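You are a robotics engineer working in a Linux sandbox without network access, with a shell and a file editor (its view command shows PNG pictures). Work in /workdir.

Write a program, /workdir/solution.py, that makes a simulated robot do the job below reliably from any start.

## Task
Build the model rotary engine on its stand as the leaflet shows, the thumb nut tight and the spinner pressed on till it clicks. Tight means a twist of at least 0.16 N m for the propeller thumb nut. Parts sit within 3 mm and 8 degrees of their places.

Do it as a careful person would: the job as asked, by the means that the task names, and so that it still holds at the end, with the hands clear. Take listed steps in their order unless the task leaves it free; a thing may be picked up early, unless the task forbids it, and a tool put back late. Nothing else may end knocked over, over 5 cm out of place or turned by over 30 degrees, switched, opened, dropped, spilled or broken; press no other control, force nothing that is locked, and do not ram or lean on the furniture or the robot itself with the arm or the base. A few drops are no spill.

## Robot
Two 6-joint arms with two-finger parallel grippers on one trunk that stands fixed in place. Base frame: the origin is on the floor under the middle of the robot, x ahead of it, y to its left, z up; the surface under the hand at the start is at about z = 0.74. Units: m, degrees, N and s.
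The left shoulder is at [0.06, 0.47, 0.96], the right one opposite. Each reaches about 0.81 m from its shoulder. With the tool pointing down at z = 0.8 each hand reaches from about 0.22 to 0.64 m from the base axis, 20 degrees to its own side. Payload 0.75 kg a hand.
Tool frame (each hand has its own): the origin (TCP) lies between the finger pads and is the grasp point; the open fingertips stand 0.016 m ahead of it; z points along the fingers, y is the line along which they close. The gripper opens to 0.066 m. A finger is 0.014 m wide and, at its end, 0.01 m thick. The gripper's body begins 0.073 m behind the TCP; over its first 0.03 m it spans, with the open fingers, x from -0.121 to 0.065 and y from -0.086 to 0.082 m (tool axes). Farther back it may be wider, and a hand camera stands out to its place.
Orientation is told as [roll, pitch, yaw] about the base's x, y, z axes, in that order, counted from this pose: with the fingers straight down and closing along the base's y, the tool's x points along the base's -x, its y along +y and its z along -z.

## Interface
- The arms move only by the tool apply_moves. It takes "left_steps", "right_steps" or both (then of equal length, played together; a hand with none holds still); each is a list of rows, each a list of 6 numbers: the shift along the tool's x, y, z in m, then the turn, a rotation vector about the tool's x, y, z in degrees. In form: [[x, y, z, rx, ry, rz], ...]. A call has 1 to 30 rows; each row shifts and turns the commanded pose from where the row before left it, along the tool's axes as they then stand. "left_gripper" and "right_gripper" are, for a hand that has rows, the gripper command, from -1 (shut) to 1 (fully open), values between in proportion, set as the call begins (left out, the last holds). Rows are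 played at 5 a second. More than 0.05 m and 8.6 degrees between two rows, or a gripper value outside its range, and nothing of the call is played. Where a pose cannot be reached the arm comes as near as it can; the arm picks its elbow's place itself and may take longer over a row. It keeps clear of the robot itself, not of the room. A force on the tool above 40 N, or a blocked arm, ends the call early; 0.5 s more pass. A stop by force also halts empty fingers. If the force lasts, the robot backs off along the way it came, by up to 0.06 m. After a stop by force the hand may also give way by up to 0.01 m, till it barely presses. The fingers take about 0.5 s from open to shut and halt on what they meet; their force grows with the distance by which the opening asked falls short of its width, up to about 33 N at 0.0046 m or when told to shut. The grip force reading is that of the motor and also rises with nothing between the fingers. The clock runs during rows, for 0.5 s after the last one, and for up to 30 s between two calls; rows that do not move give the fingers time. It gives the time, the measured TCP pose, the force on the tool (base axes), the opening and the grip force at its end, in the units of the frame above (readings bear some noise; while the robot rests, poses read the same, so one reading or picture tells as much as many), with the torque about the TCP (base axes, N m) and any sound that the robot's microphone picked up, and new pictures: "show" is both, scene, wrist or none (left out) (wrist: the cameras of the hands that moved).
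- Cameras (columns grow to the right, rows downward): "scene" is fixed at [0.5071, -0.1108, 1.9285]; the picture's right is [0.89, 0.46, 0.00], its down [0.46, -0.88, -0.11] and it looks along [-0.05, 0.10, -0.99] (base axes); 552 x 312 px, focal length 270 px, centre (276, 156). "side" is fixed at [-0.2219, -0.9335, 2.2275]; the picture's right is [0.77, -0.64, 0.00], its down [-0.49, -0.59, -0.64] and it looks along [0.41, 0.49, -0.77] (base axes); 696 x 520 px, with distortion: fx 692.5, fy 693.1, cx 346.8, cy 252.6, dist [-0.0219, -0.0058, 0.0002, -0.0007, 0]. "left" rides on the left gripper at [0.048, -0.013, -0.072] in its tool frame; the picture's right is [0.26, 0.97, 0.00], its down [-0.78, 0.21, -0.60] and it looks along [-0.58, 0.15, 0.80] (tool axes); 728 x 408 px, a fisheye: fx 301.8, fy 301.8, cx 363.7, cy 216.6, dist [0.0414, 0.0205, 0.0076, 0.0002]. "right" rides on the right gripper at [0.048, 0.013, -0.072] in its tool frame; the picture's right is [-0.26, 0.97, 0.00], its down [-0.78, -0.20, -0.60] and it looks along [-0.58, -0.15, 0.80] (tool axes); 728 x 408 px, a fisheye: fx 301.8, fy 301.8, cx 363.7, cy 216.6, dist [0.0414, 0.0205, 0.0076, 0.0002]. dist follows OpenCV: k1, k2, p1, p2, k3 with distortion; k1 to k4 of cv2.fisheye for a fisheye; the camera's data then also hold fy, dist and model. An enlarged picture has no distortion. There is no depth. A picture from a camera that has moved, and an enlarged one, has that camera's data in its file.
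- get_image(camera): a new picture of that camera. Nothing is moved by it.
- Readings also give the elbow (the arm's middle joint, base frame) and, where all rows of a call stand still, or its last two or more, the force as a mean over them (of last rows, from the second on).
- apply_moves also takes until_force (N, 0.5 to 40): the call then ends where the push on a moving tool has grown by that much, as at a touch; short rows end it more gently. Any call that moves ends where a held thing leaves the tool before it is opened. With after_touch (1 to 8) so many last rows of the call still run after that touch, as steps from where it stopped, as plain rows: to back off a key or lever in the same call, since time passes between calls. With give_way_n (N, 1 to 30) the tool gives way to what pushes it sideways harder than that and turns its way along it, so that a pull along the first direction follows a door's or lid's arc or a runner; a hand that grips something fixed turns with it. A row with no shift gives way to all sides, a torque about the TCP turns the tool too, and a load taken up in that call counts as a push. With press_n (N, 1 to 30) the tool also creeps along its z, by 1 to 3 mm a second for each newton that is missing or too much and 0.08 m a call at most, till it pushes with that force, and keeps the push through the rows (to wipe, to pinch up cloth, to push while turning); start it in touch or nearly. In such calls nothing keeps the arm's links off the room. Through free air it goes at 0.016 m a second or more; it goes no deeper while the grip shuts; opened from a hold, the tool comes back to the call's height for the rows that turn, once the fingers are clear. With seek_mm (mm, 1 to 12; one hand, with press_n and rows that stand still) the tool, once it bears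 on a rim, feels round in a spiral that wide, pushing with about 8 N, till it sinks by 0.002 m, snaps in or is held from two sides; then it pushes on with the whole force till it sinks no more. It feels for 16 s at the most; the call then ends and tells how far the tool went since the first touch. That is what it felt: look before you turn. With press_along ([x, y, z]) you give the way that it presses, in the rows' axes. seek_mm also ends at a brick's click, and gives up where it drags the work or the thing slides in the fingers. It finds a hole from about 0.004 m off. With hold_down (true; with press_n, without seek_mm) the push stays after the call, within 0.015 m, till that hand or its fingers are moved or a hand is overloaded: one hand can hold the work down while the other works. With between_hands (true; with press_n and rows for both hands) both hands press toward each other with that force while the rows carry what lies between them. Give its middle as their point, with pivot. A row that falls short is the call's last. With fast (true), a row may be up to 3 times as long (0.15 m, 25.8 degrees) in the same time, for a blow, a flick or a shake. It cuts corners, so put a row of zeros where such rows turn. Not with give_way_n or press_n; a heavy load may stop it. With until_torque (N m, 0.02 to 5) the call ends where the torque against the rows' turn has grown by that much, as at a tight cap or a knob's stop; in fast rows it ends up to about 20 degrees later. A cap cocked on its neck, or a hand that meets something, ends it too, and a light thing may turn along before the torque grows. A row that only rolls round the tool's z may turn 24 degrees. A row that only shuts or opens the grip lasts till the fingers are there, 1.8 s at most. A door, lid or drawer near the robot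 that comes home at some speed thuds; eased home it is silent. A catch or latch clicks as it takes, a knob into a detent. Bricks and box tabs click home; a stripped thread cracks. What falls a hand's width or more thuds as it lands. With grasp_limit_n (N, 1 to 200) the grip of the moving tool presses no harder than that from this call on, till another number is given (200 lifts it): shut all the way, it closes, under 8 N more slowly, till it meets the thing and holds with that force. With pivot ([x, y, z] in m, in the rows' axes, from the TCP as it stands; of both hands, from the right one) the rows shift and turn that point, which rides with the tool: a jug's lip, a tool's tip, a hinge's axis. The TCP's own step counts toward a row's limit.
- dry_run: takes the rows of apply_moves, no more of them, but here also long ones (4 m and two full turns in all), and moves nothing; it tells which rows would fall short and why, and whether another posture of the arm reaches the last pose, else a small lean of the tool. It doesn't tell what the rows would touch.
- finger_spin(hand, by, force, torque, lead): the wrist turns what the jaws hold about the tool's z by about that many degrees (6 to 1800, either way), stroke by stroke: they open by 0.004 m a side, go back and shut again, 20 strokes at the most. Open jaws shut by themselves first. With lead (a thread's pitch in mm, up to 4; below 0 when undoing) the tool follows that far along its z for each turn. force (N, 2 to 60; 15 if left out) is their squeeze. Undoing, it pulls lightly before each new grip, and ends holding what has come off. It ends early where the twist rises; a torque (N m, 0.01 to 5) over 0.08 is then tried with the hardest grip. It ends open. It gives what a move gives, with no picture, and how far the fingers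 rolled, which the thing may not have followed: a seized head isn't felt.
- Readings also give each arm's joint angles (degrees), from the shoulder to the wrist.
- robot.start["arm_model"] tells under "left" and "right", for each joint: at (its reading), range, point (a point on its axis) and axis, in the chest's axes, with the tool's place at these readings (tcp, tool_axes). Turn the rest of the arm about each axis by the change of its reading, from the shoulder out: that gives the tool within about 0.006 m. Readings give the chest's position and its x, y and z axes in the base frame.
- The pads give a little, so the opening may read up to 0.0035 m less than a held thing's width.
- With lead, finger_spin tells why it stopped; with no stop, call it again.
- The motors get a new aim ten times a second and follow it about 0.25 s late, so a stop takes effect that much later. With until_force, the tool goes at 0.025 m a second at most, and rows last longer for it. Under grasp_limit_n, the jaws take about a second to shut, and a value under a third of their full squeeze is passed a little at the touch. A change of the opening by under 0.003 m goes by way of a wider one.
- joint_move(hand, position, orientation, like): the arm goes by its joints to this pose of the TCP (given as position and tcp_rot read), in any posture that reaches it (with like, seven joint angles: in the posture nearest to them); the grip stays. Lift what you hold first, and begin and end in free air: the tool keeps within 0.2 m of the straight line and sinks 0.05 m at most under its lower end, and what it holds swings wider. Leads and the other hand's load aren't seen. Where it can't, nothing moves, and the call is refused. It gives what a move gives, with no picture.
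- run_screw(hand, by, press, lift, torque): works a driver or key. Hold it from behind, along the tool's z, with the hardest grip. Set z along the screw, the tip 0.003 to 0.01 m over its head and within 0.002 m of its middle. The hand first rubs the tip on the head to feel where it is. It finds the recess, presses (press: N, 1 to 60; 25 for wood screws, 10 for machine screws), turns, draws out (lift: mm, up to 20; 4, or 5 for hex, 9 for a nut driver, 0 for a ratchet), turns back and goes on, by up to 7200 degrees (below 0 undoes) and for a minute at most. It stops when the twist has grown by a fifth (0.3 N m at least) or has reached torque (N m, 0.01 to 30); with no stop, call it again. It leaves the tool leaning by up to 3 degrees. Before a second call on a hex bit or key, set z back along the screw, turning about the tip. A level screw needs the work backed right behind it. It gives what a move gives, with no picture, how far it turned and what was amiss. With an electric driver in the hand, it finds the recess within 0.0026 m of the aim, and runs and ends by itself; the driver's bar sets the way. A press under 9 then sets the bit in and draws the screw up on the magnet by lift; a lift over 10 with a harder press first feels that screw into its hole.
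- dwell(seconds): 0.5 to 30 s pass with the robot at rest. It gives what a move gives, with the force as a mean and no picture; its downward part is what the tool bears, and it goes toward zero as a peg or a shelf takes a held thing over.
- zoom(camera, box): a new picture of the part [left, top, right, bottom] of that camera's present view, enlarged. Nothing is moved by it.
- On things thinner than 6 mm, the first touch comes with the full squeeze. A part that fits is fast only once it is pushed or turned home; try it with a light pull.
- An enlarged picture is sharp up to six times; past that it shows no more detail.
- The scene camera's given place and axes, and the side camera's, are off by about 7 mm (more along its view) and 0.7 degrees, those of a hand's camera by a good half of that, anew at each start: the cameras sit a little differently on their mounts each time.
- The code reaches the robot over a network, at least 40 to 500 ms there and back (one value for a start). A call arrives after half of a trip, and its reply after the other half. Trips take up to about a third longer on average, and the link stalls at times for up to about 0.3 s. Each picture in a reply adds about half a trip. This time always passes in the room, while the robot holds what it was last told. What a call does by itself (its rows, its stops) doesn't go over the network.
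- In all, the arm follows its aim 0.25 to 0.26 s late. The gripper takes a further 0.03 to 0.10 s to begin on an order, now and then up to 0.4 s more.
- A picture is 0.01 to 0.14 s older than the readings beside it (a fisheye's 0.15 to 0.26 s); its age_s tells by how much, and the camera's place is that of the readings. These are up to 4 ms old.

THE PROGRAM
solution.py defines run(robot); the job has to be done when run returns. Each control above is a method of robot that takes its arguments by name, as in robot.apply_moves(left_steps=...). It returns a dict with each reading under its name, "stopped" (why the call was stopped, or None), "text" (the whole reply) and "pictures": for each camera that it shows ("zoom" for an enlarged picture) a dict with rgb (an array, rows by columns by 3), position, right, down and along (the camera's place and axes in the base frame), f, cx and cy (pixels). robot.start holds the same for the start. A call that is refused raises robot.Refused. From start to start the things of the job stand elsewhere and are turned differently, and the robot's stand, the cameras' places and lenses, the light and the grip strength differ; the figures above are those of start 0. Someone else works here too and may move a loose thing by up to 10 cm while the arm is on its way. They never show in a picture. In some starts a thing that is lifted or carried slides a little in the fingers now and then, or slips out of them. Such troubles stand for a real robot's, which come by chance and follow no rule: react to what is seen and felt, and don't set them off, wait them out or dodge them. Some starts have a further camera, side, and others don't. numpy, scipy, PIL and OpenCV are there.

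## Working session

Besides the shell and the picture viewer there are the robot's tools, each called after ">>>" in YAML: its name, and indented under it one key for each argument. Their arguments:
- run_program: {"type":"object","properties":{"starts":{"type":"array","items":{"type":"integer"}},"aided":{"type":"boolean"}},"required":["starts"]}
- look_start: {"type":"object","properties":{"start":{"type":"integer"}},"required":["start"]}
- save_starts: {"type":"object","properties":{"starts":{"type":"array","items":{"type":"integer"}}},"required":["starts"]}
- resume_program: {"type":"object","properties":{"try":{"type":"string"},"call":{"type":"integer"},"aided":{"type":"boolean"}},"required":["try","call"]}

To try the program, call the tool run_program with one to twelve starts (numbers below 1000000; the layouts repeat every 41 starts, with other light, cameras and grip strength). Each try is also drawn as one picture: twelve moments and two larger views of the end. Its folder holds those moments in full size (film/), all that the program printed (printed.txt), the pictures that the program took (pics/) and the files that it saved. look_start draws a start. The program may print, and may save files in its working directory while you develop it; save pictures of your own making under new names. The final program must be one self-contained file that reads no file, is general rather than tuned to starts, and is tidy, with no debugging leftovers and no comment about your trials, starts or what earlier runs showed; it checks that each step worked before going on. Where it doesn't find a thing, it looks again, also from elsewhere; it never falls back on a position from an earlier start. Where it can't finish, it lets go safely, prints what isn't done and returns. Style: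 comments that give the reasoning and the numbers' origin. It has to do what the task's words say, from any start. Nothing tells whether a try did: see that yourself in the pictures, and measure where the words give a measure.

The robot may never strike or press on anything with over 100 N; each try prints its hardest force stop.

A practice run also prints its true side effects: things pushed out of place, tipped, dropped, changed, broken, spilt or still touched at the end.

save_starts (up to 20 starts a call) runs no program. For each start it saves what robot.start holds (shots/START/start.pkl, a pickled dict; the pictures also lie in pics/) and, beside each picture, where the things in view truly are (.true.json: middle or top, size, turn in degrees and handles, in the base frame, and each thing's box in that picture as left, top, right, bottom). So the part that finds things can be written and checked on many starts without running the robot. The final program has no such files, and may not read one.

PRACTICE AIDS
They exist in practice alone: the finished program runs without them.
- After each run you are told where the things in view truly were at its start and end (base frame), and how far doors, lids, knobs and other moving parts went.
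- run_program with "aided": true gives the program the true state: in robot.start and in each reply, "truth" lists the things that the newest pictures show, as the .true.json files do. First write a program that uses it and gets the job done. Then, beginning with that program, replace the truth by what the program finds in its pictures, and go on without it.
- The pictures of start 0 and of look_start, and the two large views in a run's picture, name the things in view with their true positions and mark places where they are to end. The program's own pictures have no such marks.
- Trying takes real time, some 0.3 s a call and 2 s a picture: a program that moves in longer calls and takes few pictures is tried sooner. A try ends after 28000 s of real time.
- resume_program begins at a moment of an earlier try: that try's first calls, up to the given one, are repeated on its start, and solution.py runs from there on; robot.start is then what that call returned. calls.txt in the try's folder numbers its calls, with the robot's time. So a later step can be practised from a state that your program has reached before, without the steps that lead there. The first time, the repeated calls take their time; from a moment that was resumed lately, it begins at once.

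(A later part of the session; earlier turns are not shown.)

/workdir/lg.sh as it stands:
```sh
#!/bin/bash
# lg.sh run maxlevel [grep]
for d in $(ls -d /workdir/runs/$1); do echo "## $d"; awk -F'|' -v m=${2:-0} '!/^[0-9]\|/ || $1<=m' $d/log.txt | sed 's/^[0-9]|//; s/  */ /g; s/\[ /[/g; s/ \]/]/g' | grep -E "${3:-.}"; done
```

```bash
cd /workdir; cat src/g_find.py
```

```text
from f_survey import *

# ---------------------------------------------------------------- finding things in pictures

# Colours against the mat's in the same picture, which takes out the light and the camera's cast:
# log(red / green), log(blue / green), their spreads, and the range of log(green).
COLOURS = {'steel': (0.28, 0.21, 0.10, 0.10, 0.15, 1.5), 'dark': (0.28, 0.20, 0.10, 0.10, -3, -0.2),
           'grey': (0.28, 0.22, 0.13, 0.13, -3, 1.5), 'paper': (0.28, 0.17, 0.10, 0.12, 0.2, 1.5),
           'red': (1.0, 0.09, 0.22, 0.12, -1.2, 0.3), 'copper': (0.85, -0.36, 0.18, 0.2, -0.9, 0.5),
           'wood': (0.65, 0.03, 0.22, 0.10, -0.8, 0.35), 'brass': (0.42, -0.7, 0.15, 0.3, -0.4, 1.0),
           'pine': (0.52, -0.25, 0.10, 0.14, -0.2, 0.8)}
MAT_COLOUR = np.array([100.0, 128.0, 101.0])       # for a picture with no mat in it


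def likeness(view, rgb, colour):
    """How well pixels of a view match a named colour, from 0 to 1. Polished metal may glare white."""
    if not hasattr(view, 'mat_colour'):
        pixels = view.rgb[::4, ::4].reshape(-1, 3)
        green = pixels[is_mat(pixels)]
        view.mat_colour = np.median(green, 0) if len(green) > 500 else MAT_COLOUR
    tone = np.log((rgb + 4.0) / (view.mat_colour + 4))
    u, v, du, dv, low, high = COLOURS[colour]
    light = tone[..., 1]
    match = np.exp(-0.5 * (((tone[..., 0] - light - u) / du) ** 2 + ((tone[..., 2] - light - v) / dv) ** 2
                           + ((light - np.clip(light, low, high)) / 0.15) ** 2))
    return np.maximum(match, 0.6 * (rgb[..., :2].min(-1) > 240)) if colour in ('steel', 'brass') else match


def own_fingers(view):
    """The fingers in the camera's frame."""
    if not hasattr(view, 'fingers'):
        view.fingers = Shape().add(fingers_shape(view.opening), inv(view.pose) @ view.tool, edges=False)
    return view.fingers


def cover_of(view, others):
    """All that may hide a thing, in the camera's frame: the fingers, and other shapes, each given with its pose."""
    cover = Shape().add(own_fingers(view))
    for shape, T in others:
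        cover.add(shape, inv(view.pose) @ T, edges=False)
    return cover


def shows(view, points):
    """Which points are in the picture and clear of the fingers."""
    p = apply(inv(view.pose), points)
    return view.inside(view.project(p), 2) & (p[:, 2] > 0.02) & ~own_fingers(view).hides(p, np.zeros(3), 2 * MM)


def colours_at(view, points):
    pixels = np.clip(view.project(apply(inv(view.pose), points)), 0, view.size - 1).astype(int)
    return view.rgb[pixels[:, 1], pixels[:, 0]]


class Thing:
    """A thing's pose in the mat's frame, with its covariance."""

    def __init__(self, kind, T, spread):
        self.kind, self.pose, self.spread = kind, T, spread
        self.share, self.placed = 0.0, False

    @property
    def middle(self):
        return apply(self.pose, self.kind.middle)

    @property
    def tilt(self):
        return np.arccos(np.clip(self.pose[2, 2], -1, 1))

    def cloud(self):
        return apply(self.pose, self.kind.cloud)

    def measure(self, view, reach=3 * MM, others=(), shape=None, about=None):
        """Takes in one picture, as a Kalman filter does. Returns the share of the edges found.

        about is the middle of what the picture shows of the thing.
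        """
        to_camera, cover = inv(view.pose), cover_of(view, others)
        about = self.middle if about is None else about
        # What a single picture gets wrong, however sharp it is: depth and lean most of all.
        ray, lever = about - view.pose[:3, 3], np.eye(6)
        lever[:3, 3:] = np.cross(np.eye(3), about - self.pose[:3, 3])
        own = lever @ spread_of([0.15 * MM, 0.15 * MM, self.kind.blur * norm(ray)], np.array([0.6, 0.6, 0.25]) * DEG,
                                np.column_stack([*square_to(unit(ray)), unit(ray)])) @ lever.T
        B, prior = np.kron(np.eye(2), to_camera[:3, :3]), self.spread + own + view.doubt
        T, H, share = fit_shape(view, shape or self.kind.sketch, to_camera @ self.pose, B @ prior @ B.T, reach, cover)
        gain = self.spread @ np.linalg.inv(prior)
        learnt = prior - np.linalg.inv(np.linalg.inv(prior) + B.T @ H @ B)
        self.pose = nudged(self.pose, gain @ gap(self.pose, view.pose @ T))
        self.spread = self.spread - gain @ learnt @ gain.T
        return share

    def slide_to_fit(self, views, others, ways, reach, pull=0.03):
        """Tries shifts along one or two ways, and makes the one at which the pictures show most of the edges.

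        A shift by the whole reach must gain the share pull.
        """
        steps = np.arange(-reach, reach + 0.1 * MM, MM / 3)
        shifts = np.array(list(itertools.product(steps, repeat=len(ways)))) @ ways
        shares = np.mean([shares_shifted(view, self.kind.sketch, inv(view.pose) @ self.pose, shifts @ view.pose[:3, :3],
                                         cover_of(view, hiding)) for view, hiding in zip(views, others)], 0)
        self.pose = shifted(self.pose, shifts[np.argmax(shares - pull * (norm(shifts) / reach) ** 2)])
        best = np.argmax(shares); log('   slid', shifts[best] / MM, '%.2f next %.2f' % (shares[best], shares[norm(shifts - shifts[best]) > 1.5 * MM].max()), level=2)  #dev

    def seen(self, views, T=None, width=1 * MM, shape=None, others=None):
        """The share of its edges that the pictures show. others gives for each of them what else may hide it."""
        T, shape = self.pose if T is None else T, shape or self.kind.sketch
        covers = map(cover_of, views, others) if others else map(own_fingers, views)
        return np.mean([share_seen(view, shape, inv(view.pose) @ T, width, cover) for view, cover in zip(views, covers)])

    def fit(self, views, reach=4 * MM):
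        """Fits to several pictures, coarsely and then finely, and notes how much of the thing they show."""
        spread = self.spread
        for step in (reach, reach / 2):
            self.spread = spread
            for view in views:
                self.measure(view, step)
        self.share = self.seen(views, width=0.8 * MM)
        return self

    def colour_match(self, views):
        kind = self.kind
        radius = {RING: 0.8, SPINNER: 0.35, PEG: 0.3}.get(kind, 0.6) * kind.radius
        points = apply(self.pose, radius * radial(np.arange(36) * 10 * DEG) + Z * kind.height)
        match = np.mean([np.percentile(likeness(view, colours_at(view, points), kind.colour), 65) for view in views])
        return min(1.0, 0.1 + 1.3 * match)


class Plan:
    """A view flattened onto a level plane, a millimetre to the pixel, for sliding templates over."""

    HEIGHT = 10 * MM

    def __init__(self, view, low, high):
        self.view = view
        rays = view.rays(view.size * [[0, 0], [0, 1], [1, 0], [1, 1]]) @ view.pose[:3, :3].T
        corners = view.pose[:2, 3] + rays[:, :2] * (view.pose[2, 3] - self.HEIGHT) / np.maximum(-rays[:, 2:], 0.4)
        self.origin = np.maximum(corners.min(0), low)
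        count = np.maximum((np.minimum(corners.max(0), high) - self.origin) / MM, 8).astype(int)
        points = np.stack(np.broadcast_arrays(*np.ix_(*map(np.arange, count)), 0), -1) * MM + [*self.origin, self.HEIGHT]
        coarse = points[::4, ::4]
        valid = shows(view, coarse.reshape(-1, 3)).reshape(coarse.shape[:2]).astype(np.float32)
        self.valid = cv2.erode(cv2.resize(valid, tuple(count[::-1])), np.ones((5, 5), np.uint8))
        blur = max(0.4 * view.f * MM / view.pose[2, 3], 0.5)
        self.rgb = cv2.remap(cv2.GaussianBlur(view.rgb, (0, 0), blur),
                             view.project(apply(inv(view.pose), points)).astype(np.float32), None, cv2.INTER_LINEAR)
        light = np.log(self.rgb.astype(np.float32) + 20)
        gx, gy = (cv2.Sobel(light, -1, i, 1 - i, scale=1 / 8) for i in (0, 1))
        power = (gx ** 2 + gy ** 2).sum(2) + 0.08 ** 2
        # Edges by twice their direction, so that dark on light and light on dark agree.
        self.edges = [part.sum(2) / power * self.valid for part in (gx ** 2 - gy ** 2, 2 * gx * gy)]
        self._colours = {}

    def mean(self, field, kernel):
        return cv2.filter2D(field, -1, (kernel / np.abs(kernel).sum()).astype(np.float32), borderType=cv2.BORDER_CONSTANT)

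    def colour(self, name):
        if name not in self._colours:
            self._colours[name] = likeness(self.view, self.rgb, name).astype(np.float32) * self.valid
        return self._colours[name]

    def round_score(self, kind):
        radius = kind.radius / MM
        x, y = np.mgrid[(slice(-int(radius) - 8, int(radius) + 9),) * 2]
        r, angle = np.hypot(x, y), 2 * np.arctan2(y, x)

        def circle(at):
            band = np.exp(-0.5 * ((r - at) / (0.5 + 0.02 * at)) ** 2)
            return 2 / np.pi * sum(self.mean(e, band * wave(angle)) for e, wave in zip(self.edges, (np.cos, np.sin)))

        inner = {RING: 16.4, SPINNER: 0, STAND: 0, PEG: 0, PEDESTAL: 0}.get(kind, BORE)
        face, colour = (r > inner + bool(inner)) & (r < radius * (0.6 if kind is SPINNER else 0.9)), self.colour(kind.colour)
        score = self.mean(colour, face * 1.0) - 0.7 * self.mean(colour, ((r > radius + 3) & (r < radius + 8)) * 1.0)
        return 0.4 * score + (0.4 * circle(radius) + 0.2 * circle(inner) if inner else 0.6 * circle(radius))

    def cylinder_score(self):
        """The best score over all directions, and that direction; worked out at half the resolution."""
        x, y = 2 * np.mgrid[-18:19, -18:19]
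        grey = cv2.resize(self.colour('grey'), None, fx=0.5, fy=0.5, interpolation=cv2.INTER_AREA)
        angles, scores = np.arange(0, 180, 10) * DEG, []
        for angle in angles:
            along, across = np.abs(x * np.cos(angle) + y * np.sin(angle)), np.abs(y * np.cos(angle) - x * np.sin(angle))
            scores.append(2.4 * self.mean(grey, sum(weight * mask / mask.sum() for weight, mask in (
                (1, (along < 25) & (across < 9)), (-1, (along < 25) & (across > 12) & (across < 17)),
                (-0.4, (along > 29) & (along < 34) & (across < 9))))))
        size = self.valid.shape[::-1]
        return (cv2.resize(np.max(scores, 0), size, interpolation=cv2.INTER_CUBIC),
                cv2.resize(angles[np.argmax(scores, 0)], size, interpolation=cv2.INTER_NEAREST))

    def peaks(self, kind, least):
        """Likely places of a kind, each as its score, the place of its top's middle, and a direction."""
        score, angle = self.cylinder_score() if kind is CYLINDER else (self.round_score(kind), None)
        eye, found = self.view.pose[:3, 3], []
        for i, j in zip(*np.nonzero((score > least) & (score >= cv2.dilate(score, np.ones((15, 15), np.uint8))))):
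            ray = np.r_[self.origin + np.array([i, j]) * MM, self.HEIGHT] - eye
            found.append((score[i, j], eye, ray, 0 if angle is None else angle[i, j]))
        return found


class Patch:
    """The part of a view round a cylinder, as votes for and against each pixel's being grey, or brass."""

    def __init__(self, view, point):
        self.view, self.to_camera = view, inv(view.pose)
        p = apply(self.to_camera, point)
        self.zoom = 2.5 * p[2] / MM / view.f        # to 2.5 pixels a millimetre
        self.corner = view.project(p) - 130 / self.zoom
        grid = (self.corner + np.stack(np.meshgrid(*[np.arange(260)] * 2), -1) / self.zoom).astype(np.float32)
        rgb = cv2.remap(cv2.GaussianBlur(view.rgb, (0, 0), max(0.4 / self.zoom, 0.5)), grid, None, cv2.INTER_LINEAR)
        valid = view.inside(grid) & (self.mask(own_fingers(view).solids, np.eye(4)) == 0)
        self.grey = (np.minimum(3 * likeness(view, rgb, 'grey'), 2) - 1).astype(np.float32) * valid
        self.brass = (2 * likeness(view, rgb, 'brass')).astype(np.float32) * valid

    def mask(self, solids, T):
        mask = np.zeros((260, 260), np.uint8)
        for *_, corners in solids:
            pixels = np.clip((self.view.project(apply(T, corners)) - self.corner) * self.zoom, -2000, 2000)
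            cv2.fillConvexPoly(mask, cv2.convexHull(np.int32(pixels * 16)), 1, shift=4)
        return mask

    def score(self, T):
        """About 1 where the cylinder's outline holds just the grey, and its spark plug lies on brass."""
        *body, plug = CYLINDER.sketch.solids
        body, plug = self.mask(body, self.to_camera @ T), self.mask([plug], self.to_camera @ T)
        return (np.sum(self.grey[body > 0]) + 4 * np.sum(self.brass[plug > body])) / (1050 * 2.5 ** 2)

    def merit(self, T):
        """From 0 to 1: grey inside the outline and not round it, and brass at the plug."""
        *body, plug = CYLINDER.sketch.solids
        body, plug = self.mask(body, self.to_camera @ T), self.mask([plug], self.to_camera @ T)
        near, far = (cv2.dilate(body, np.ones((n, n), np.uint8)) for n in (7, 25))
        if not body.any():
            return 0.0
        brass = np.sum(self.brass[cv2.dilate(plug, np.ones((5, 5), np.uint8)) > 0]) / 100
        return (self.grey[body > 0].mean() - self.grey[far > near].mean()) / 2 * np.clip(0.75 + brass, 0, 1)


RESTING = spread_of([3 * MM, 3 * MM, 0.4 * MM], [0.4 * DEG, 0.4 * DEG, 5 * DEG])
LEANING = spread_of([4 * MM, 4 * MM, 5 * MM], [9 * DEG, 9 * DEG, 5 * DEG])


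def best_turn(thing, views, angles, axis=Z, width=1.2 * MM):
    """Turns a thing about one of its axes by the angle at which the pictures show most of it."""
    thing.pose = max((thing.pose @ spun(axis * angle) for angle in angles), key=lambda T: thing.seen(views, T, width))


def climb(score, T, moves, sizes):
    """Tries moves of falling size on a pose for as long as they raise its score."""
    best = score(T)
    for size in sizes:
        for _ in range(8):
            before = best
            for move in moves:
                for way in (size, -size):
                    trial = move(T, way)
                    value = score(trial)
                    if value > best:
                        best, T = value, trial
                        break
            if best == before:
                break
    return best, T


def fit_cylinder(views, guesses, exact=False):
    """A cylinder by its outline, since its many fins lead the edges astray.

    exact, for close views from two sides, goes on to its lean, its roll, and then all its edges.
    """
    centre = pose(X * 28 * MM)
    patches = [Patch(view, (guesses[0] @ centre)[:3, 3]) for view in views]

    def outline(T):
        return np.mean([patch.score(T) for patch in patches])

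    def slide(way):
        return lambda T, by: shifted(T, way(T) * by * MM)

    def swing(axis):
        return lambda T, by: nudged(T @ centre, np.r_[0, 0, 0, axis(T) * by * 2 * DEG]) @ inv(centre)

    def across(T):
        return unit(np.cross(Z, T[:3, 0]))

    level = [slide(lambda T: T[:3, 0]), slide(across), swing(lambda T: Z)]
    T = max((climb(outline, T, level, (3, 1)) for T in guesses), key=lambda fit: fit[0])[1]
    thing = Thing(CYLINDER, T, LEANING)
    if exact:
        _, T = climb(outline, T, level + [slide(lambda T: unit(T[:3, 3] - views[0].pose[:3, 3])), swing(across)], (3, 1.5, 0.7))
        T = pose(T[:3, 3], np.column_stack([T[:3, 0], across(T), np.cross(T[:3, 0], across(T))]))
        rolls = [T @ spun(X * angle) for angle in np.arange(-135, 136, 7.5) * DEG]
        thing.pose = max(rolls, key=lambda T: 3 * outline(T) + thing.seen(views, T, 1 * MM, CYLINDER_ENDS))
        for shape, reach in ((CYLINDER_ENDS, 2 * MM), (CYLINDER.shape, 1 * MM)):
            thing.spread = spread_of(1.5 * MM, [5 * DEG, 3 * DEG, 2 * DEG], thing.pose[:3, :3])
            for view in views:
                thing.measure(view, reach, shape=shape)
    thing.share = max(patch.merit(thing.pose) for patch in patches)
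    return thing


def identify(kind, views, eye, ray, angle, floors):
    """The best fit of a kind that lies along a ray, either resting level on one of the floors or leaning."""
    tops = [eye + ray * (floor + kind.height - eye[2]) / ray[2] for floor in floors]
    if kind is CYLINDER:
        return fit_cylinder(views, [pose(top - 27 * MM * radial(way), turn(Z * way))
                                    for top in tops for way in (angle, angle + np.pi)])
    tries = []
    for top in tops:
        thing = Thing(kind, pose(top - Z * kind.height), RESTING)
        if kind.fold:
            best_turn(thing, views[:2], np.arange(0, 360 / kind.fold, 3) * DEG, width=2 * MM)
        tries.append(thing.fit(views))
    best = max(tries, key=lambda thing: thing.share)
    if kind.fold == 3 and kind is not STAND:        # spokes and slots come every 40 degrees, the holes every 120
        best_turn(best, views, NINTHS[:3])
    best = Thing(kind, best.pose, RESTING).fit(views, 2 * MM)
    if kind in (STAND, SPINNER, PEG, PEDESTAL):
        return best
    leaning = [Thing(kind, best.pose, LEANING).fit(views, 6 * MM)]
    if max(best.share, leaning[0].share) < 0.5:
        for way in (X, -X, Y, -Y):
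            T = pose(best.middle) @ spun(best.pose[:3, :3] @ way * 16 * DEG) @ pose(-best.middle) @ best.pose
            leaning.append(Thing(kind, T, LEANING).fit(views, 4 * MM))
    leaning = max(leaning, key=lambda thing: thing.share)
    return leaning if leaning.share > best.share + 0.05 else best


def best_views(views, point, radius, count=3):
    """The views that show most of a round patch, the steepest and nearest first."""
    rim = point + radius * radial(np.arange(12) * 30 * DEG)
    shares = [shows(view, rim).mean() * (unit(view.pose[:3, 3] - point)[2] > 0.55) for view in views]
    ranked = sorted(zip(shares, views), key=lambda s: -s[0] + norm(s[1].pose[:3, 3] - point))
    return [view for share, view in ranked if share > 0.8 * max(shares) > 0][:count]
```

```bash
cd /workdir; ./lg.sh '027*start209' 1 . | cut -c1-170 | awk -F'|' '($1>=1000 && $1<=1130)' | grep -v 'bearings\|inspect' ; ./lg.sh '027*start209' 1 . | cut -c1-170 | awk -F'|' '($1>=1394 && $1<=1870) || $1>2145' | grep -v 'bearings\|before\|at grasp\|align\|model\|over '
```

```text
1003|1309 choose cylinder left cost 0.4 lean 0 z [0. 0. -1.] tip [30. 0. -6.] at [515. 144. 66.] roll 0 6
1008|1316 before [-0.27 -0.15 0.05 -0.12 0.32 -0.08] share 0.62
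1017|1324 at grasp [0.17 -0.44 -0.33 -0.03 0.51 0.29]
1018|1326 shut 19.7 23.4 [0.9 -1.42 -1.1 0.04 0.18 0.3]
1021|1328 grip [0.2 0.03 0.18 -0.42 -0.59 -0.05] [0.68 0.68 0.68 0.68] opening 19.7 lean -1 [30.35 -0.15 -6.64]
1021|1328 choose cylinder left cost 0.0 lean -1 z [0.01 -0.01 -1.] tip [30. -0. -7.] at [515. 144. 66.] roll 0 1
1023|1340 watch [-0.94 -0.2 0.26] 0.28 own [0.14 0.99] hidden 0.00
1032|1351 grip [0.02 0.08 -0.11 0.16 -0.35 -0.03] [0.66 0.66] opening 19.7 lean -1 [30.24 -0.11 -6.68]
1032|1351 align right [-1.77 0.04 -0.49] share 0.72
1032|1351 grip [-0.01 -0. 0.18 -0.31 0.19 -0.02] [0.69 0.69] opening 19.7 lean -1 [30.28 -0.12 -6.67]
1032|1351 model [0.25 0.32 0.27 0.94] [0.88 0.88]
1035|1357 over [-0.28 0.07 4.19 -0.18 -0.32 -0.13] True
1041|1360 grip [0.02 -0.02 0.08 0.27 -0.22 0.02] [0.65 0.65] opening 19.7 lean -0 [30.26 -0.09 -6.65]
1041|1360 align right [-1.97 0.42 -1.73] share 0.70
1041|1360 grip [-0. 0. 0.11 -0.17 0.13 -0.] [0.68 0.68] opening 19.7 lean -1 [30.28 -0.1 -6.66]
1041|1360 model [-0.09 -0.03 0.3 0.76] [0.88 0.18]
1041|1360 over [0.3 0.08 4.97 -0.15 -0.5 0.01] True
1050|1368 grip [-0.01 0.79 7.53 -12.79 3.22 -0.39] [0.25 0.25 0.68 0.68 0.58 0.5] opening 19.7 lean 0 [31.99 0.05 -6.8]
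1050|1368 entry [1.21 0.51 -3.48] seen [1.11 1.39 3.96 -14.04 1.21 0.06]
1056|1375 grip [0.1 0.03 0.39 -0.68 0.1 0.11] [0.63 0.63] opening 19.7 lean 1 [32.01 0.08 -6.81]
1056|1375 align right [-2.18 0.16 -0.72] share 0.65
1056|1375 grip [-0.01 0. 0.11 -0.09 0.26 -0.02] [0.64 0.64] opening 19.7 lean 0 [32.03 0.06 -6.83]
1056|1375 model [0.3 0.21 0.41 0.82] [0.85 0.86]
1063|1384 over [-0.22 0.24 2.13 0.02 -0.57 -0.52] True
1068|1387 grip [-0.15 -0. 0.88 -0.97 0.45 -0.25] [0.67 0.67] opening 19.7 lean 0 [32.21 0.05 -6.71]
1068|1387 align right [-1.95 0.37 -1.25] share 0.65
1068|1387 grip [-0.01 -0. 0.11 -0.13 0.21 -0.02] [0.67 0.67] opening 19.7 lean 0 [32.24 0.03 -6.71]
1068|1387 model [0.34 -0.15 0.86 0.37] [0.84 0.83]
1070|1390 over [0.18 0.01 3.44 -0.06 0.05 0.3] True
1074|1392 grip [0. -0.05 0.81 -0.12 -0.31 -0.01] [0.65 0.65] opening 19.7 lean 0 [32.27 0.09 -6.65]
1074|1392 align right [-1.8 0.5 -0.87] share 0.65
1074|1392 grip [-0.01 -0. -0. 0.12 0.27 -0.01] [0.66 0.66] opening 19.7 lean 0 [32.27 0.05 -6.67]
1074|1392 model [0.2 -0.28 0.46 0.37] [0.86 0.84]
1074|1392 over [0.44 -0.32 3.9 -0.09 -0.04 0.25] True
1080|1398 grip [0.06 0.25 4.2 -6.34 1.85 0.02] [0.46 0.65] opening 19.7 lean 0 [32.98 0.07 -6.66]
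1080|1398 entry [0.02 1.5 -4.72] seen [-0.1 1.84 -0.71 -6.14 1.7 -0.07]
1087|1403 grip [-0.02 -0.01 0.1 -0.29 -0.44 0.] [0.62 0.62] opening 19.7 lean 1 [33.01 0.11 -6.69]
1087|1403 align right [-2.12 0.95 -1.22] share 0.67
1087|1403 grip [-0.02 0. 0.06 0.05 0.42 -0.02] [0.66 0.66] opening 19.7 lean 1 [33.02 0.05 -6.7]
1087|1403 model [0.57 -0.05 0.78 0.15] [0.84 0.82]
1095|1413 over [3.04 4.6 3.07 0.49 0.02 0.06] True
1099|1415 grip [0.02 -0. 0.7 -0.03 -0.49 0.04] [0.61 0.61] opening 19.7 lean 1 [33. 0.11 -6.7]
1099|1415 align right [-2.16 0.98 -0.62] share 0.68
1099|1415 grip [0. -0.01 0.05 0.05 0.36 0.02] [0.65 0.65] opening 19.7 lean 1 [33.01 0.06 -6.71]
1099|1415 model [0.67 -0.99 0.51 0.08] [0.87 0.8]
1107|1425 over [2.74 3.85 3.21 -0.06 0.11 0.66] True
1111|1426 grip [0.01 0.01 0.51 -0.06 -0.1 0.] [0.62 0.62] opening 19.7 lean 1 [33. 0.08 -6.69]
1111|1426 align right [-2.15 0.86 -0.76] share 0.64
1111|1426 grip [0.01 -0.01 0.03 0.06 0.31 0.04] [0.65 0.65] opening 19.7 lean 0 [33.01 0.03 -6.7]
1111|1426 model [0.85 -1.73 0.51 0.08] [0.84 0.82]
1119|1436 over [2.58 4.06 3.82 -0.16 0.06 0.92] True
1123|1438 grip [-0. -0. 0.51 0.22 0.43 0.05] [0.62 0.62] opening 19.7 lean -0 [33.01 -0.04 -6.74]
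1123|1438 entry [4. 3.09 3.83] seen [4.09 3.1 4.33 -0.38 -0. 0.58]
1128|1442 grip [-0.03 0.02 -0.08 -0.3 -1.22 -0.1] [0.63 0.63] opening 19.7 lean 1 [32.98 0.13 -6.74]
1128|1442 align right [-2.2 0.84 -1.11] share 0.64
1128|1442 grip [-0.01 0. 0.01 0.09 0.27 -0.01] [0.65 0.65] opening 19.7 lean 1 [32.99 0.1 -6.75]
1128|1442 model [0.66 -2.16 0.83 -0.09] [0.89 0.83]
1422|1801 shut 62.8 22.9 [-0.95 0.78 -0.98 0.24 0.22 -0.02]
1425|1804 grip [0.79 -0.61 0.76 0.09 -0.2 -0.61] [0.85 0.86] opening 62.8 [-5.87 10.22 2.37]
1426|1807 !! [] stopped in row 6 (left hand): the held thing left the tool; the commanded pose is now the measured one
1465|1858 shut 62.8 23.1 [-1.07 -1.98 -3.03 -0.19 0.33 -0.]
1473|1865 grip [0.07 0.13 0.26 -0.18 0.09 0.38] [0.87 0.87] opening 62.8 [-11.09 -4.02 0.19]
1479|1877 grip [0.08 0.07 -0.03 -0.05 0. -0.01] [0.9 0.9] opening 62.8 [-11.04 -4.12 0.22]
1485|1883 put down [0.22 -0.14 3.16 0.84 -0.29 0.66]
1516|1925 shut 0.0 18.3 [5.18 0.8 8.02 -2.73 -1.25 -0.04]
1554|1973 inspect propeller [397.28 -97.83 -0.84] z [0. 0. 1.] merit 0.72
1554|1973 choose propeller right cost 1.3 z [-0.22 -0.26 -0.94] tip [-1. -2. 3.] at [435. -45. 0.] roll 0 5
1566|1996 TROUBLE the fingers do not get down beside the propeller
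1605|2049 inspect propeller [397.56 -97.74 -0.6] z [-0. -0. 1.] merit 0.60
1605|2049 choose propeller right cost 1.2 z [-0.06 -0.07 -1.] tip [-0. -0. 2.] at [455. -105. 1.] roll 0 4
1616|2070 TROUBLE the fingers do not get down beside the propeller
1654|2117 inspect propeller [398.69 -96.49 -0.8] z [0. 0. 1.] merit 0.73
1654|2117 choose propeller right cost 1.2 z [0. 0. -1.] tip [0. 0. 2.] at [455. -105. 1.] roll 0 3
1665|2137 TROUBLE the fingers do not get down beside the propeller
1706|2194 shut 63.4 22.5 [1.05 0.45 -2.16 -0.1 0.24 -0.49]
1713|2200 grip [-0.24 0.05 0.06 -0.16 0.01 0.06] [0.85 0.85] opening 63.4 [-4.26 7.77 1.89]
1714|2207 watch [-0.26 -0.91 0.32] 0.28 own [-0.93 0.38] hidden 0.19
1724|2218 grip [0.14 -0.05 -0.06 0.03 -0.09 -0.] [0.78 0.78] opening 63.4 [-4.35 7.89 1.96]
1724|2218 grip [0.01 -0. 0. -0.04 -0.1 0.03] [0.74 0.74] opening 63.4 [-4.35 7.89 1.98]
1738|2231 grip [0.5 -0.35 0.11 -1.75 -2.82 -0.07] [0.81 0.81] opening 63.6 [-4.56 8.33 2.47]
1738|2231 grip [0.01 -0. -0. -0.02 -0.05 0.03] [0.77 0.77] opening 63.6 [-4.56 8.34 2.48]
1743|2235 grip [0.03 -0.05 0.53 -0.03 0.05 -0.05] [0.79 0.79] opening 63.6 [-4.56 8.36 2.48]
1743|2235 grip [0.03 -0.01 0. -0.08 -0.3 0.07] [0.74 0.74] opening 63.6 [-4.55 8.38 2.53]
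1755|2246 grip [-0.06 0.03 0.2 0.14 0.47 -0.09] [0.82 0.82] opening 63.6 [-4.54 8.34 2.45]
1755|2246 entry [0. 0.27 -9.83] seen [-0.05 0.29 -9.94 -0.82 -0.66 0.01]
1756|2248 slide [-1.6 1.07 52.75 0.18 0.4 -0.05] 0
1757|2249 slide [-1.55 1.15 41.82 0.35 0.58 -0.05] 0
1758|2250 slide [-1.63 1.06 32.14 0.22 0.45 -0.02] 0
1759|2251 slide [-2.03 1.12 20.51 0.39 0.68 -0.12] 0
1760|2252 slide [-2.4 1.1 8.61 0.35 0.7 -0.1] 0
1761|2253 slide [-2.27 1.14 -2.19 0.47 0.85 -0.01] 0
1763|2253 grip [2.33 -1.31 0.26 -1.46 -2.6 -0.66] [0.53 0.81] opening 62.9 [-5.97 10.45 2.77]
1763|2253 down [0.07 -0.19 -2.14 -1.01 -1.77 -0.68]
1772|2261 placed [0.01 -0.02 -0.1 -0.01 -0.2 -0.71] [0.86 0.86]
1782|2276 inspect push rod ring [583.97 -295.07 0.09] z [-0. -0. 1.] merit 0.88
1782|2276 choose push rod ring right cost 5.5 z [0.26 -0.72 -0.64] tip [2. -4. 8.] at [335. 195. 0.] roll 0 4
1796|2297 shut 42.2 23.0 [0.67 -0.73 -0.1 0.12 0.86 0.1]
1799|2300 grip [0.46 -0.25 -0.18 0.29 0.06 -0.04] [0.86 0.86] opening 42.2 [1.97 -3.84 8.46]
1799|2300 TROUBLE there is no free spot for the push rod ring
1808|2312 grip [0.03 0.02 -0.01 -0.02 -0.03 -0.02] [0.83 0.83] opening 42.2 [1.97 -3.8 8.48]
1808|2312 choose push rod ring right cost 1.8 z [0.27 -0.71 -0.65] tip [2. -4. 8.] at [515. -125. 0.] roll 0 1
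1815|2337 grip [0. -0.02 -0.07 -0.03 0.01 0.09] [0.85 0.85] opening 42.2 [1.97 -3.79 8.55]
1820|2341 put down [-0. 0.08 0. 0.41 0.03 0.34]
1844|2374 inspect push rod ring [515.29 -124.77 0.41] z [-0.01 -0. 1.] merit 0.67
1844|2374 choose push rod ring right cost 5.2 z [0.49 0.59 -0.64] tip [3. 4. 8.] at [335. 195. 0.] roll 0 3
1857|2393 shut 41.9 22.4 [-2.28 -1.29 -2.88 1.07 -1.7 0.48]
1860|2396 grip [0.62 0.97 0.11 -0.86 -0.54 -0.98] [0.89 0.88] opening 41.9 [1.04 1.87 5.84]
1860|2396 TROUBLE there is no free spot for the push rod ring
1868|2406 grip [0.02 0.05 -0.01 0.01 -0.04 -0.51] [0.86 0.86] opening 41.9 [0.98 1.85 5.84]
1868|2406 choose push rod ring right cost 1.8 z [0.49 0.62 -0.61] tip [1. 2. 6.] at [515. -145. 0.] roll 0 3
2155|2784 inspect washer [418.75 -239.8 11.19] z [-0.18 -0.62 0.76] merit 0.53
2155|2784 choose washer right cost 7.8 z [-0.26 -0.72 -0.64] tip [-2. -4. 2.] at [507. 119. 122.] roll -0 7
2168|2807 shut 34.0 22.7 [-1.5 -1.28 -2.03 -0.2 0.21 0.25]
2171|2810 grip [-0.57 -1.13 -0.18 -0.5 2.93 0.92] [0.84 0.84] opening 34.0 [-1.89 -5.92 0.99]
2171|2810 TROUBLE there is no free spot for the washer
2180|2821 grip [0.01 -0.01 -0.01 0.06 0.01 0.01] [0.84 0.84] opening 34.0 [-1.89 -5.91 0.99]
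2180|2821 TROUBLE there is no free spot for the washer
2187|2827 grip [0.01 -0. -0. -0.05 -0.05 -0.02] [0.84 0.84] opening 34.0 [-1.9 -5.9 0.99]
2187|2827 TROUBLE there is no free spot for the washer
2194|2833 grip [0. 0. -0. 0.05 0.03 0.01] [0.85 0.84] opening 34.0 [-1.9 -5.91 1.]
2194|2833 TROUBLE there is no free spot for the washer
2200|2838 grip [0. -0. 0. -0.01 -0.03 -0.01] [0.84 0.84] opening 34.0 [-1.9 -5.91 1.]
2200|2838 TROUBLE there is no free spot for the washer
2206|2843 grip [-0. -0. 0.01 0.01 -0.02 -0.] [0.83 0.84] opening 34.0 [-1.9 -5.91 0.99]
2206|2843 TROUBLE there is no free spot for the washer
2206|2843 Traceback (most recent call last):
c_arm.Trouble: there is no free spot for the washer
```

```bash
cd /workdir; ls runs/027_start43 | grep -v '\.jpg\|^ck_\|\.png' | head; sed -n '/^def fingers_shape/,/^BODIES/p;/^FINGER/,+12p;/^NUT\|^SPINNER\|^WASHER\|^TIP\|^SHAFT_TOP\|^ROD_TOP/,+3p' src/e_parts.py | head -70; grep -n "class Kind" -A22 src/e_parts.py; cat ed.py
```

```text
calls.txt
film
log.txt
pics
printed.txt
solution.py
views.pkl
SHAFT_TOP, THREAD_START, ROD_TOP = 153, 121, 93.5
NINTHS = np.arange(9) * 40 * DEG


WASHER = Kind('washer', disc(18, 4, bevel=0.5, foot=0.3), 'steel', 18, 4, 0, 122)
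NUT = Kind('thumb nut', nut_shape(), 'brass', 15, 13.5, 0, 126)
SPINNER = Kind('spinner', spinner_shape(), 'steel', 11, 7.5, 0, 140)
PEG = Kind('peg', peg_shape(3.5, 8), 'pine', 3.5, 8)
TIP = np.array([3.3, 0, 16.3]) * MM       # the middle of the fingertips' edge in the tool's frame
TIP_WIDTH = 10.4 * MM
EYE = np.array([48, 0, -72]) * MM         # where a hand's camera rides, but for 13 mm to one side

FINGER = finger_shape()
BODIES = {side: body_shape(side) for side in ('left', 'right')}


def fingers_shape(opening):
def fingers_shape(opening):
    return Shape().add(FINGER, pose(Y * opening / 2)).add(FINGER, pose(-Y * opening / 2, np.diag([1, -1, 1])))
    return Shape().add(FINGER, pose(Y * opening / 2)).add(FINGER, pose(-Y * opening / 2, np.diag([1, -1, 1])))
153:class Kind:
154-    """A kind of thing. It looks the same after a turn by 1/fold of a circle; fold 0 means round.
155-
156-    radius and height are its hub's, seat the height of its underside in the finished model.
157-    """
158-
159-    def __init__(self, name, shape, colour, radius, height, fold=0, seat=None, sketch=None):
160-        self.name, self.shape, self.sketch, self.colour, self.fold = name, shape, sketch or shape, colour, fold
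161-        self.radius, self.height, self.seat = radius * MM, height * MM, seat and seat * MM
162-        self.middle = 28 * MM * X if fold == 1 else self.height / 2 * Z
163-        # The error of a distance judged by apparent size, as a share; of the stand, close views show only the shaft.
164-        self.blur = 0.15 / {'stand': 4, 'cylinder': 20}.get(name, radius)
165-        self.cloud = self.sketch.cloud(2.5 * MM if radius < 50 else 3.5 * MM)
166-
167-
168-STAND = Kind('stand', stand_shape(), 'dark', 65, 14, 3)
169-RING = Kind('mounting ring', ring_shape(), 'red', 26, 12, 0, 26)
170-INTAKE = Kind('intake pipe ring', intake_shape(), 'copper', 23, 16, 3, 38)
171-CRANKCASE = Kind('crankcase', crankcase_shape(), 'steel', 33, 20, 3, 54)
172-CYLINDER = Kind('cylinder', cylinder_shape(), 'dark', 10.5, 10.5, 1, sketch=cylinder_shape(fins=False))
173-CYLINDER_ENDS = cylinder_shape(0, fins=False)
174-COVER = Kind('crankcase cover', cover_shape(), 'steel', 32.5, 10, 3, 74)
175-PUSH_RODS = Kind('push rod ring', push_rod_shape(), 'steel', 21, 14, 3, 84)
def sub(path, old, new):
    path='/workdir/src/'+path+'.py'; s=open(path).read(); assert s.count(old)==1, (path, s.count(old), old[:70]); open(path,'w').write(s.replace(old,new))
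def func(path, name, new):
    """replace a whole def (method or function) by name; new='' deletes"""
    import re
    path='/workdir/src/'+path+'.py'; L=open(path).read().split('\n')
    i=[k for k,l in enumerate(L) if re.match(r'\s*def %s\('%name,l)]; assert len(i)==1,(name,i); i=i[0]
    ind=len(L[i])-len(L[i].lstrip()); j=i+1
    while j<len(L) and (not L[j].strip() or len(L[j])-len(L[j].lstrip())>ind): j+=1
    while not L[j-1].strip(): j-=1
    L[i:j]=new.strip('\n').split('\n') if new else []
    open(path,'w').write('\n'.join(L))
def append(path,new):
    open('/workdir/src/'+path+'.py','a').write(new)
```

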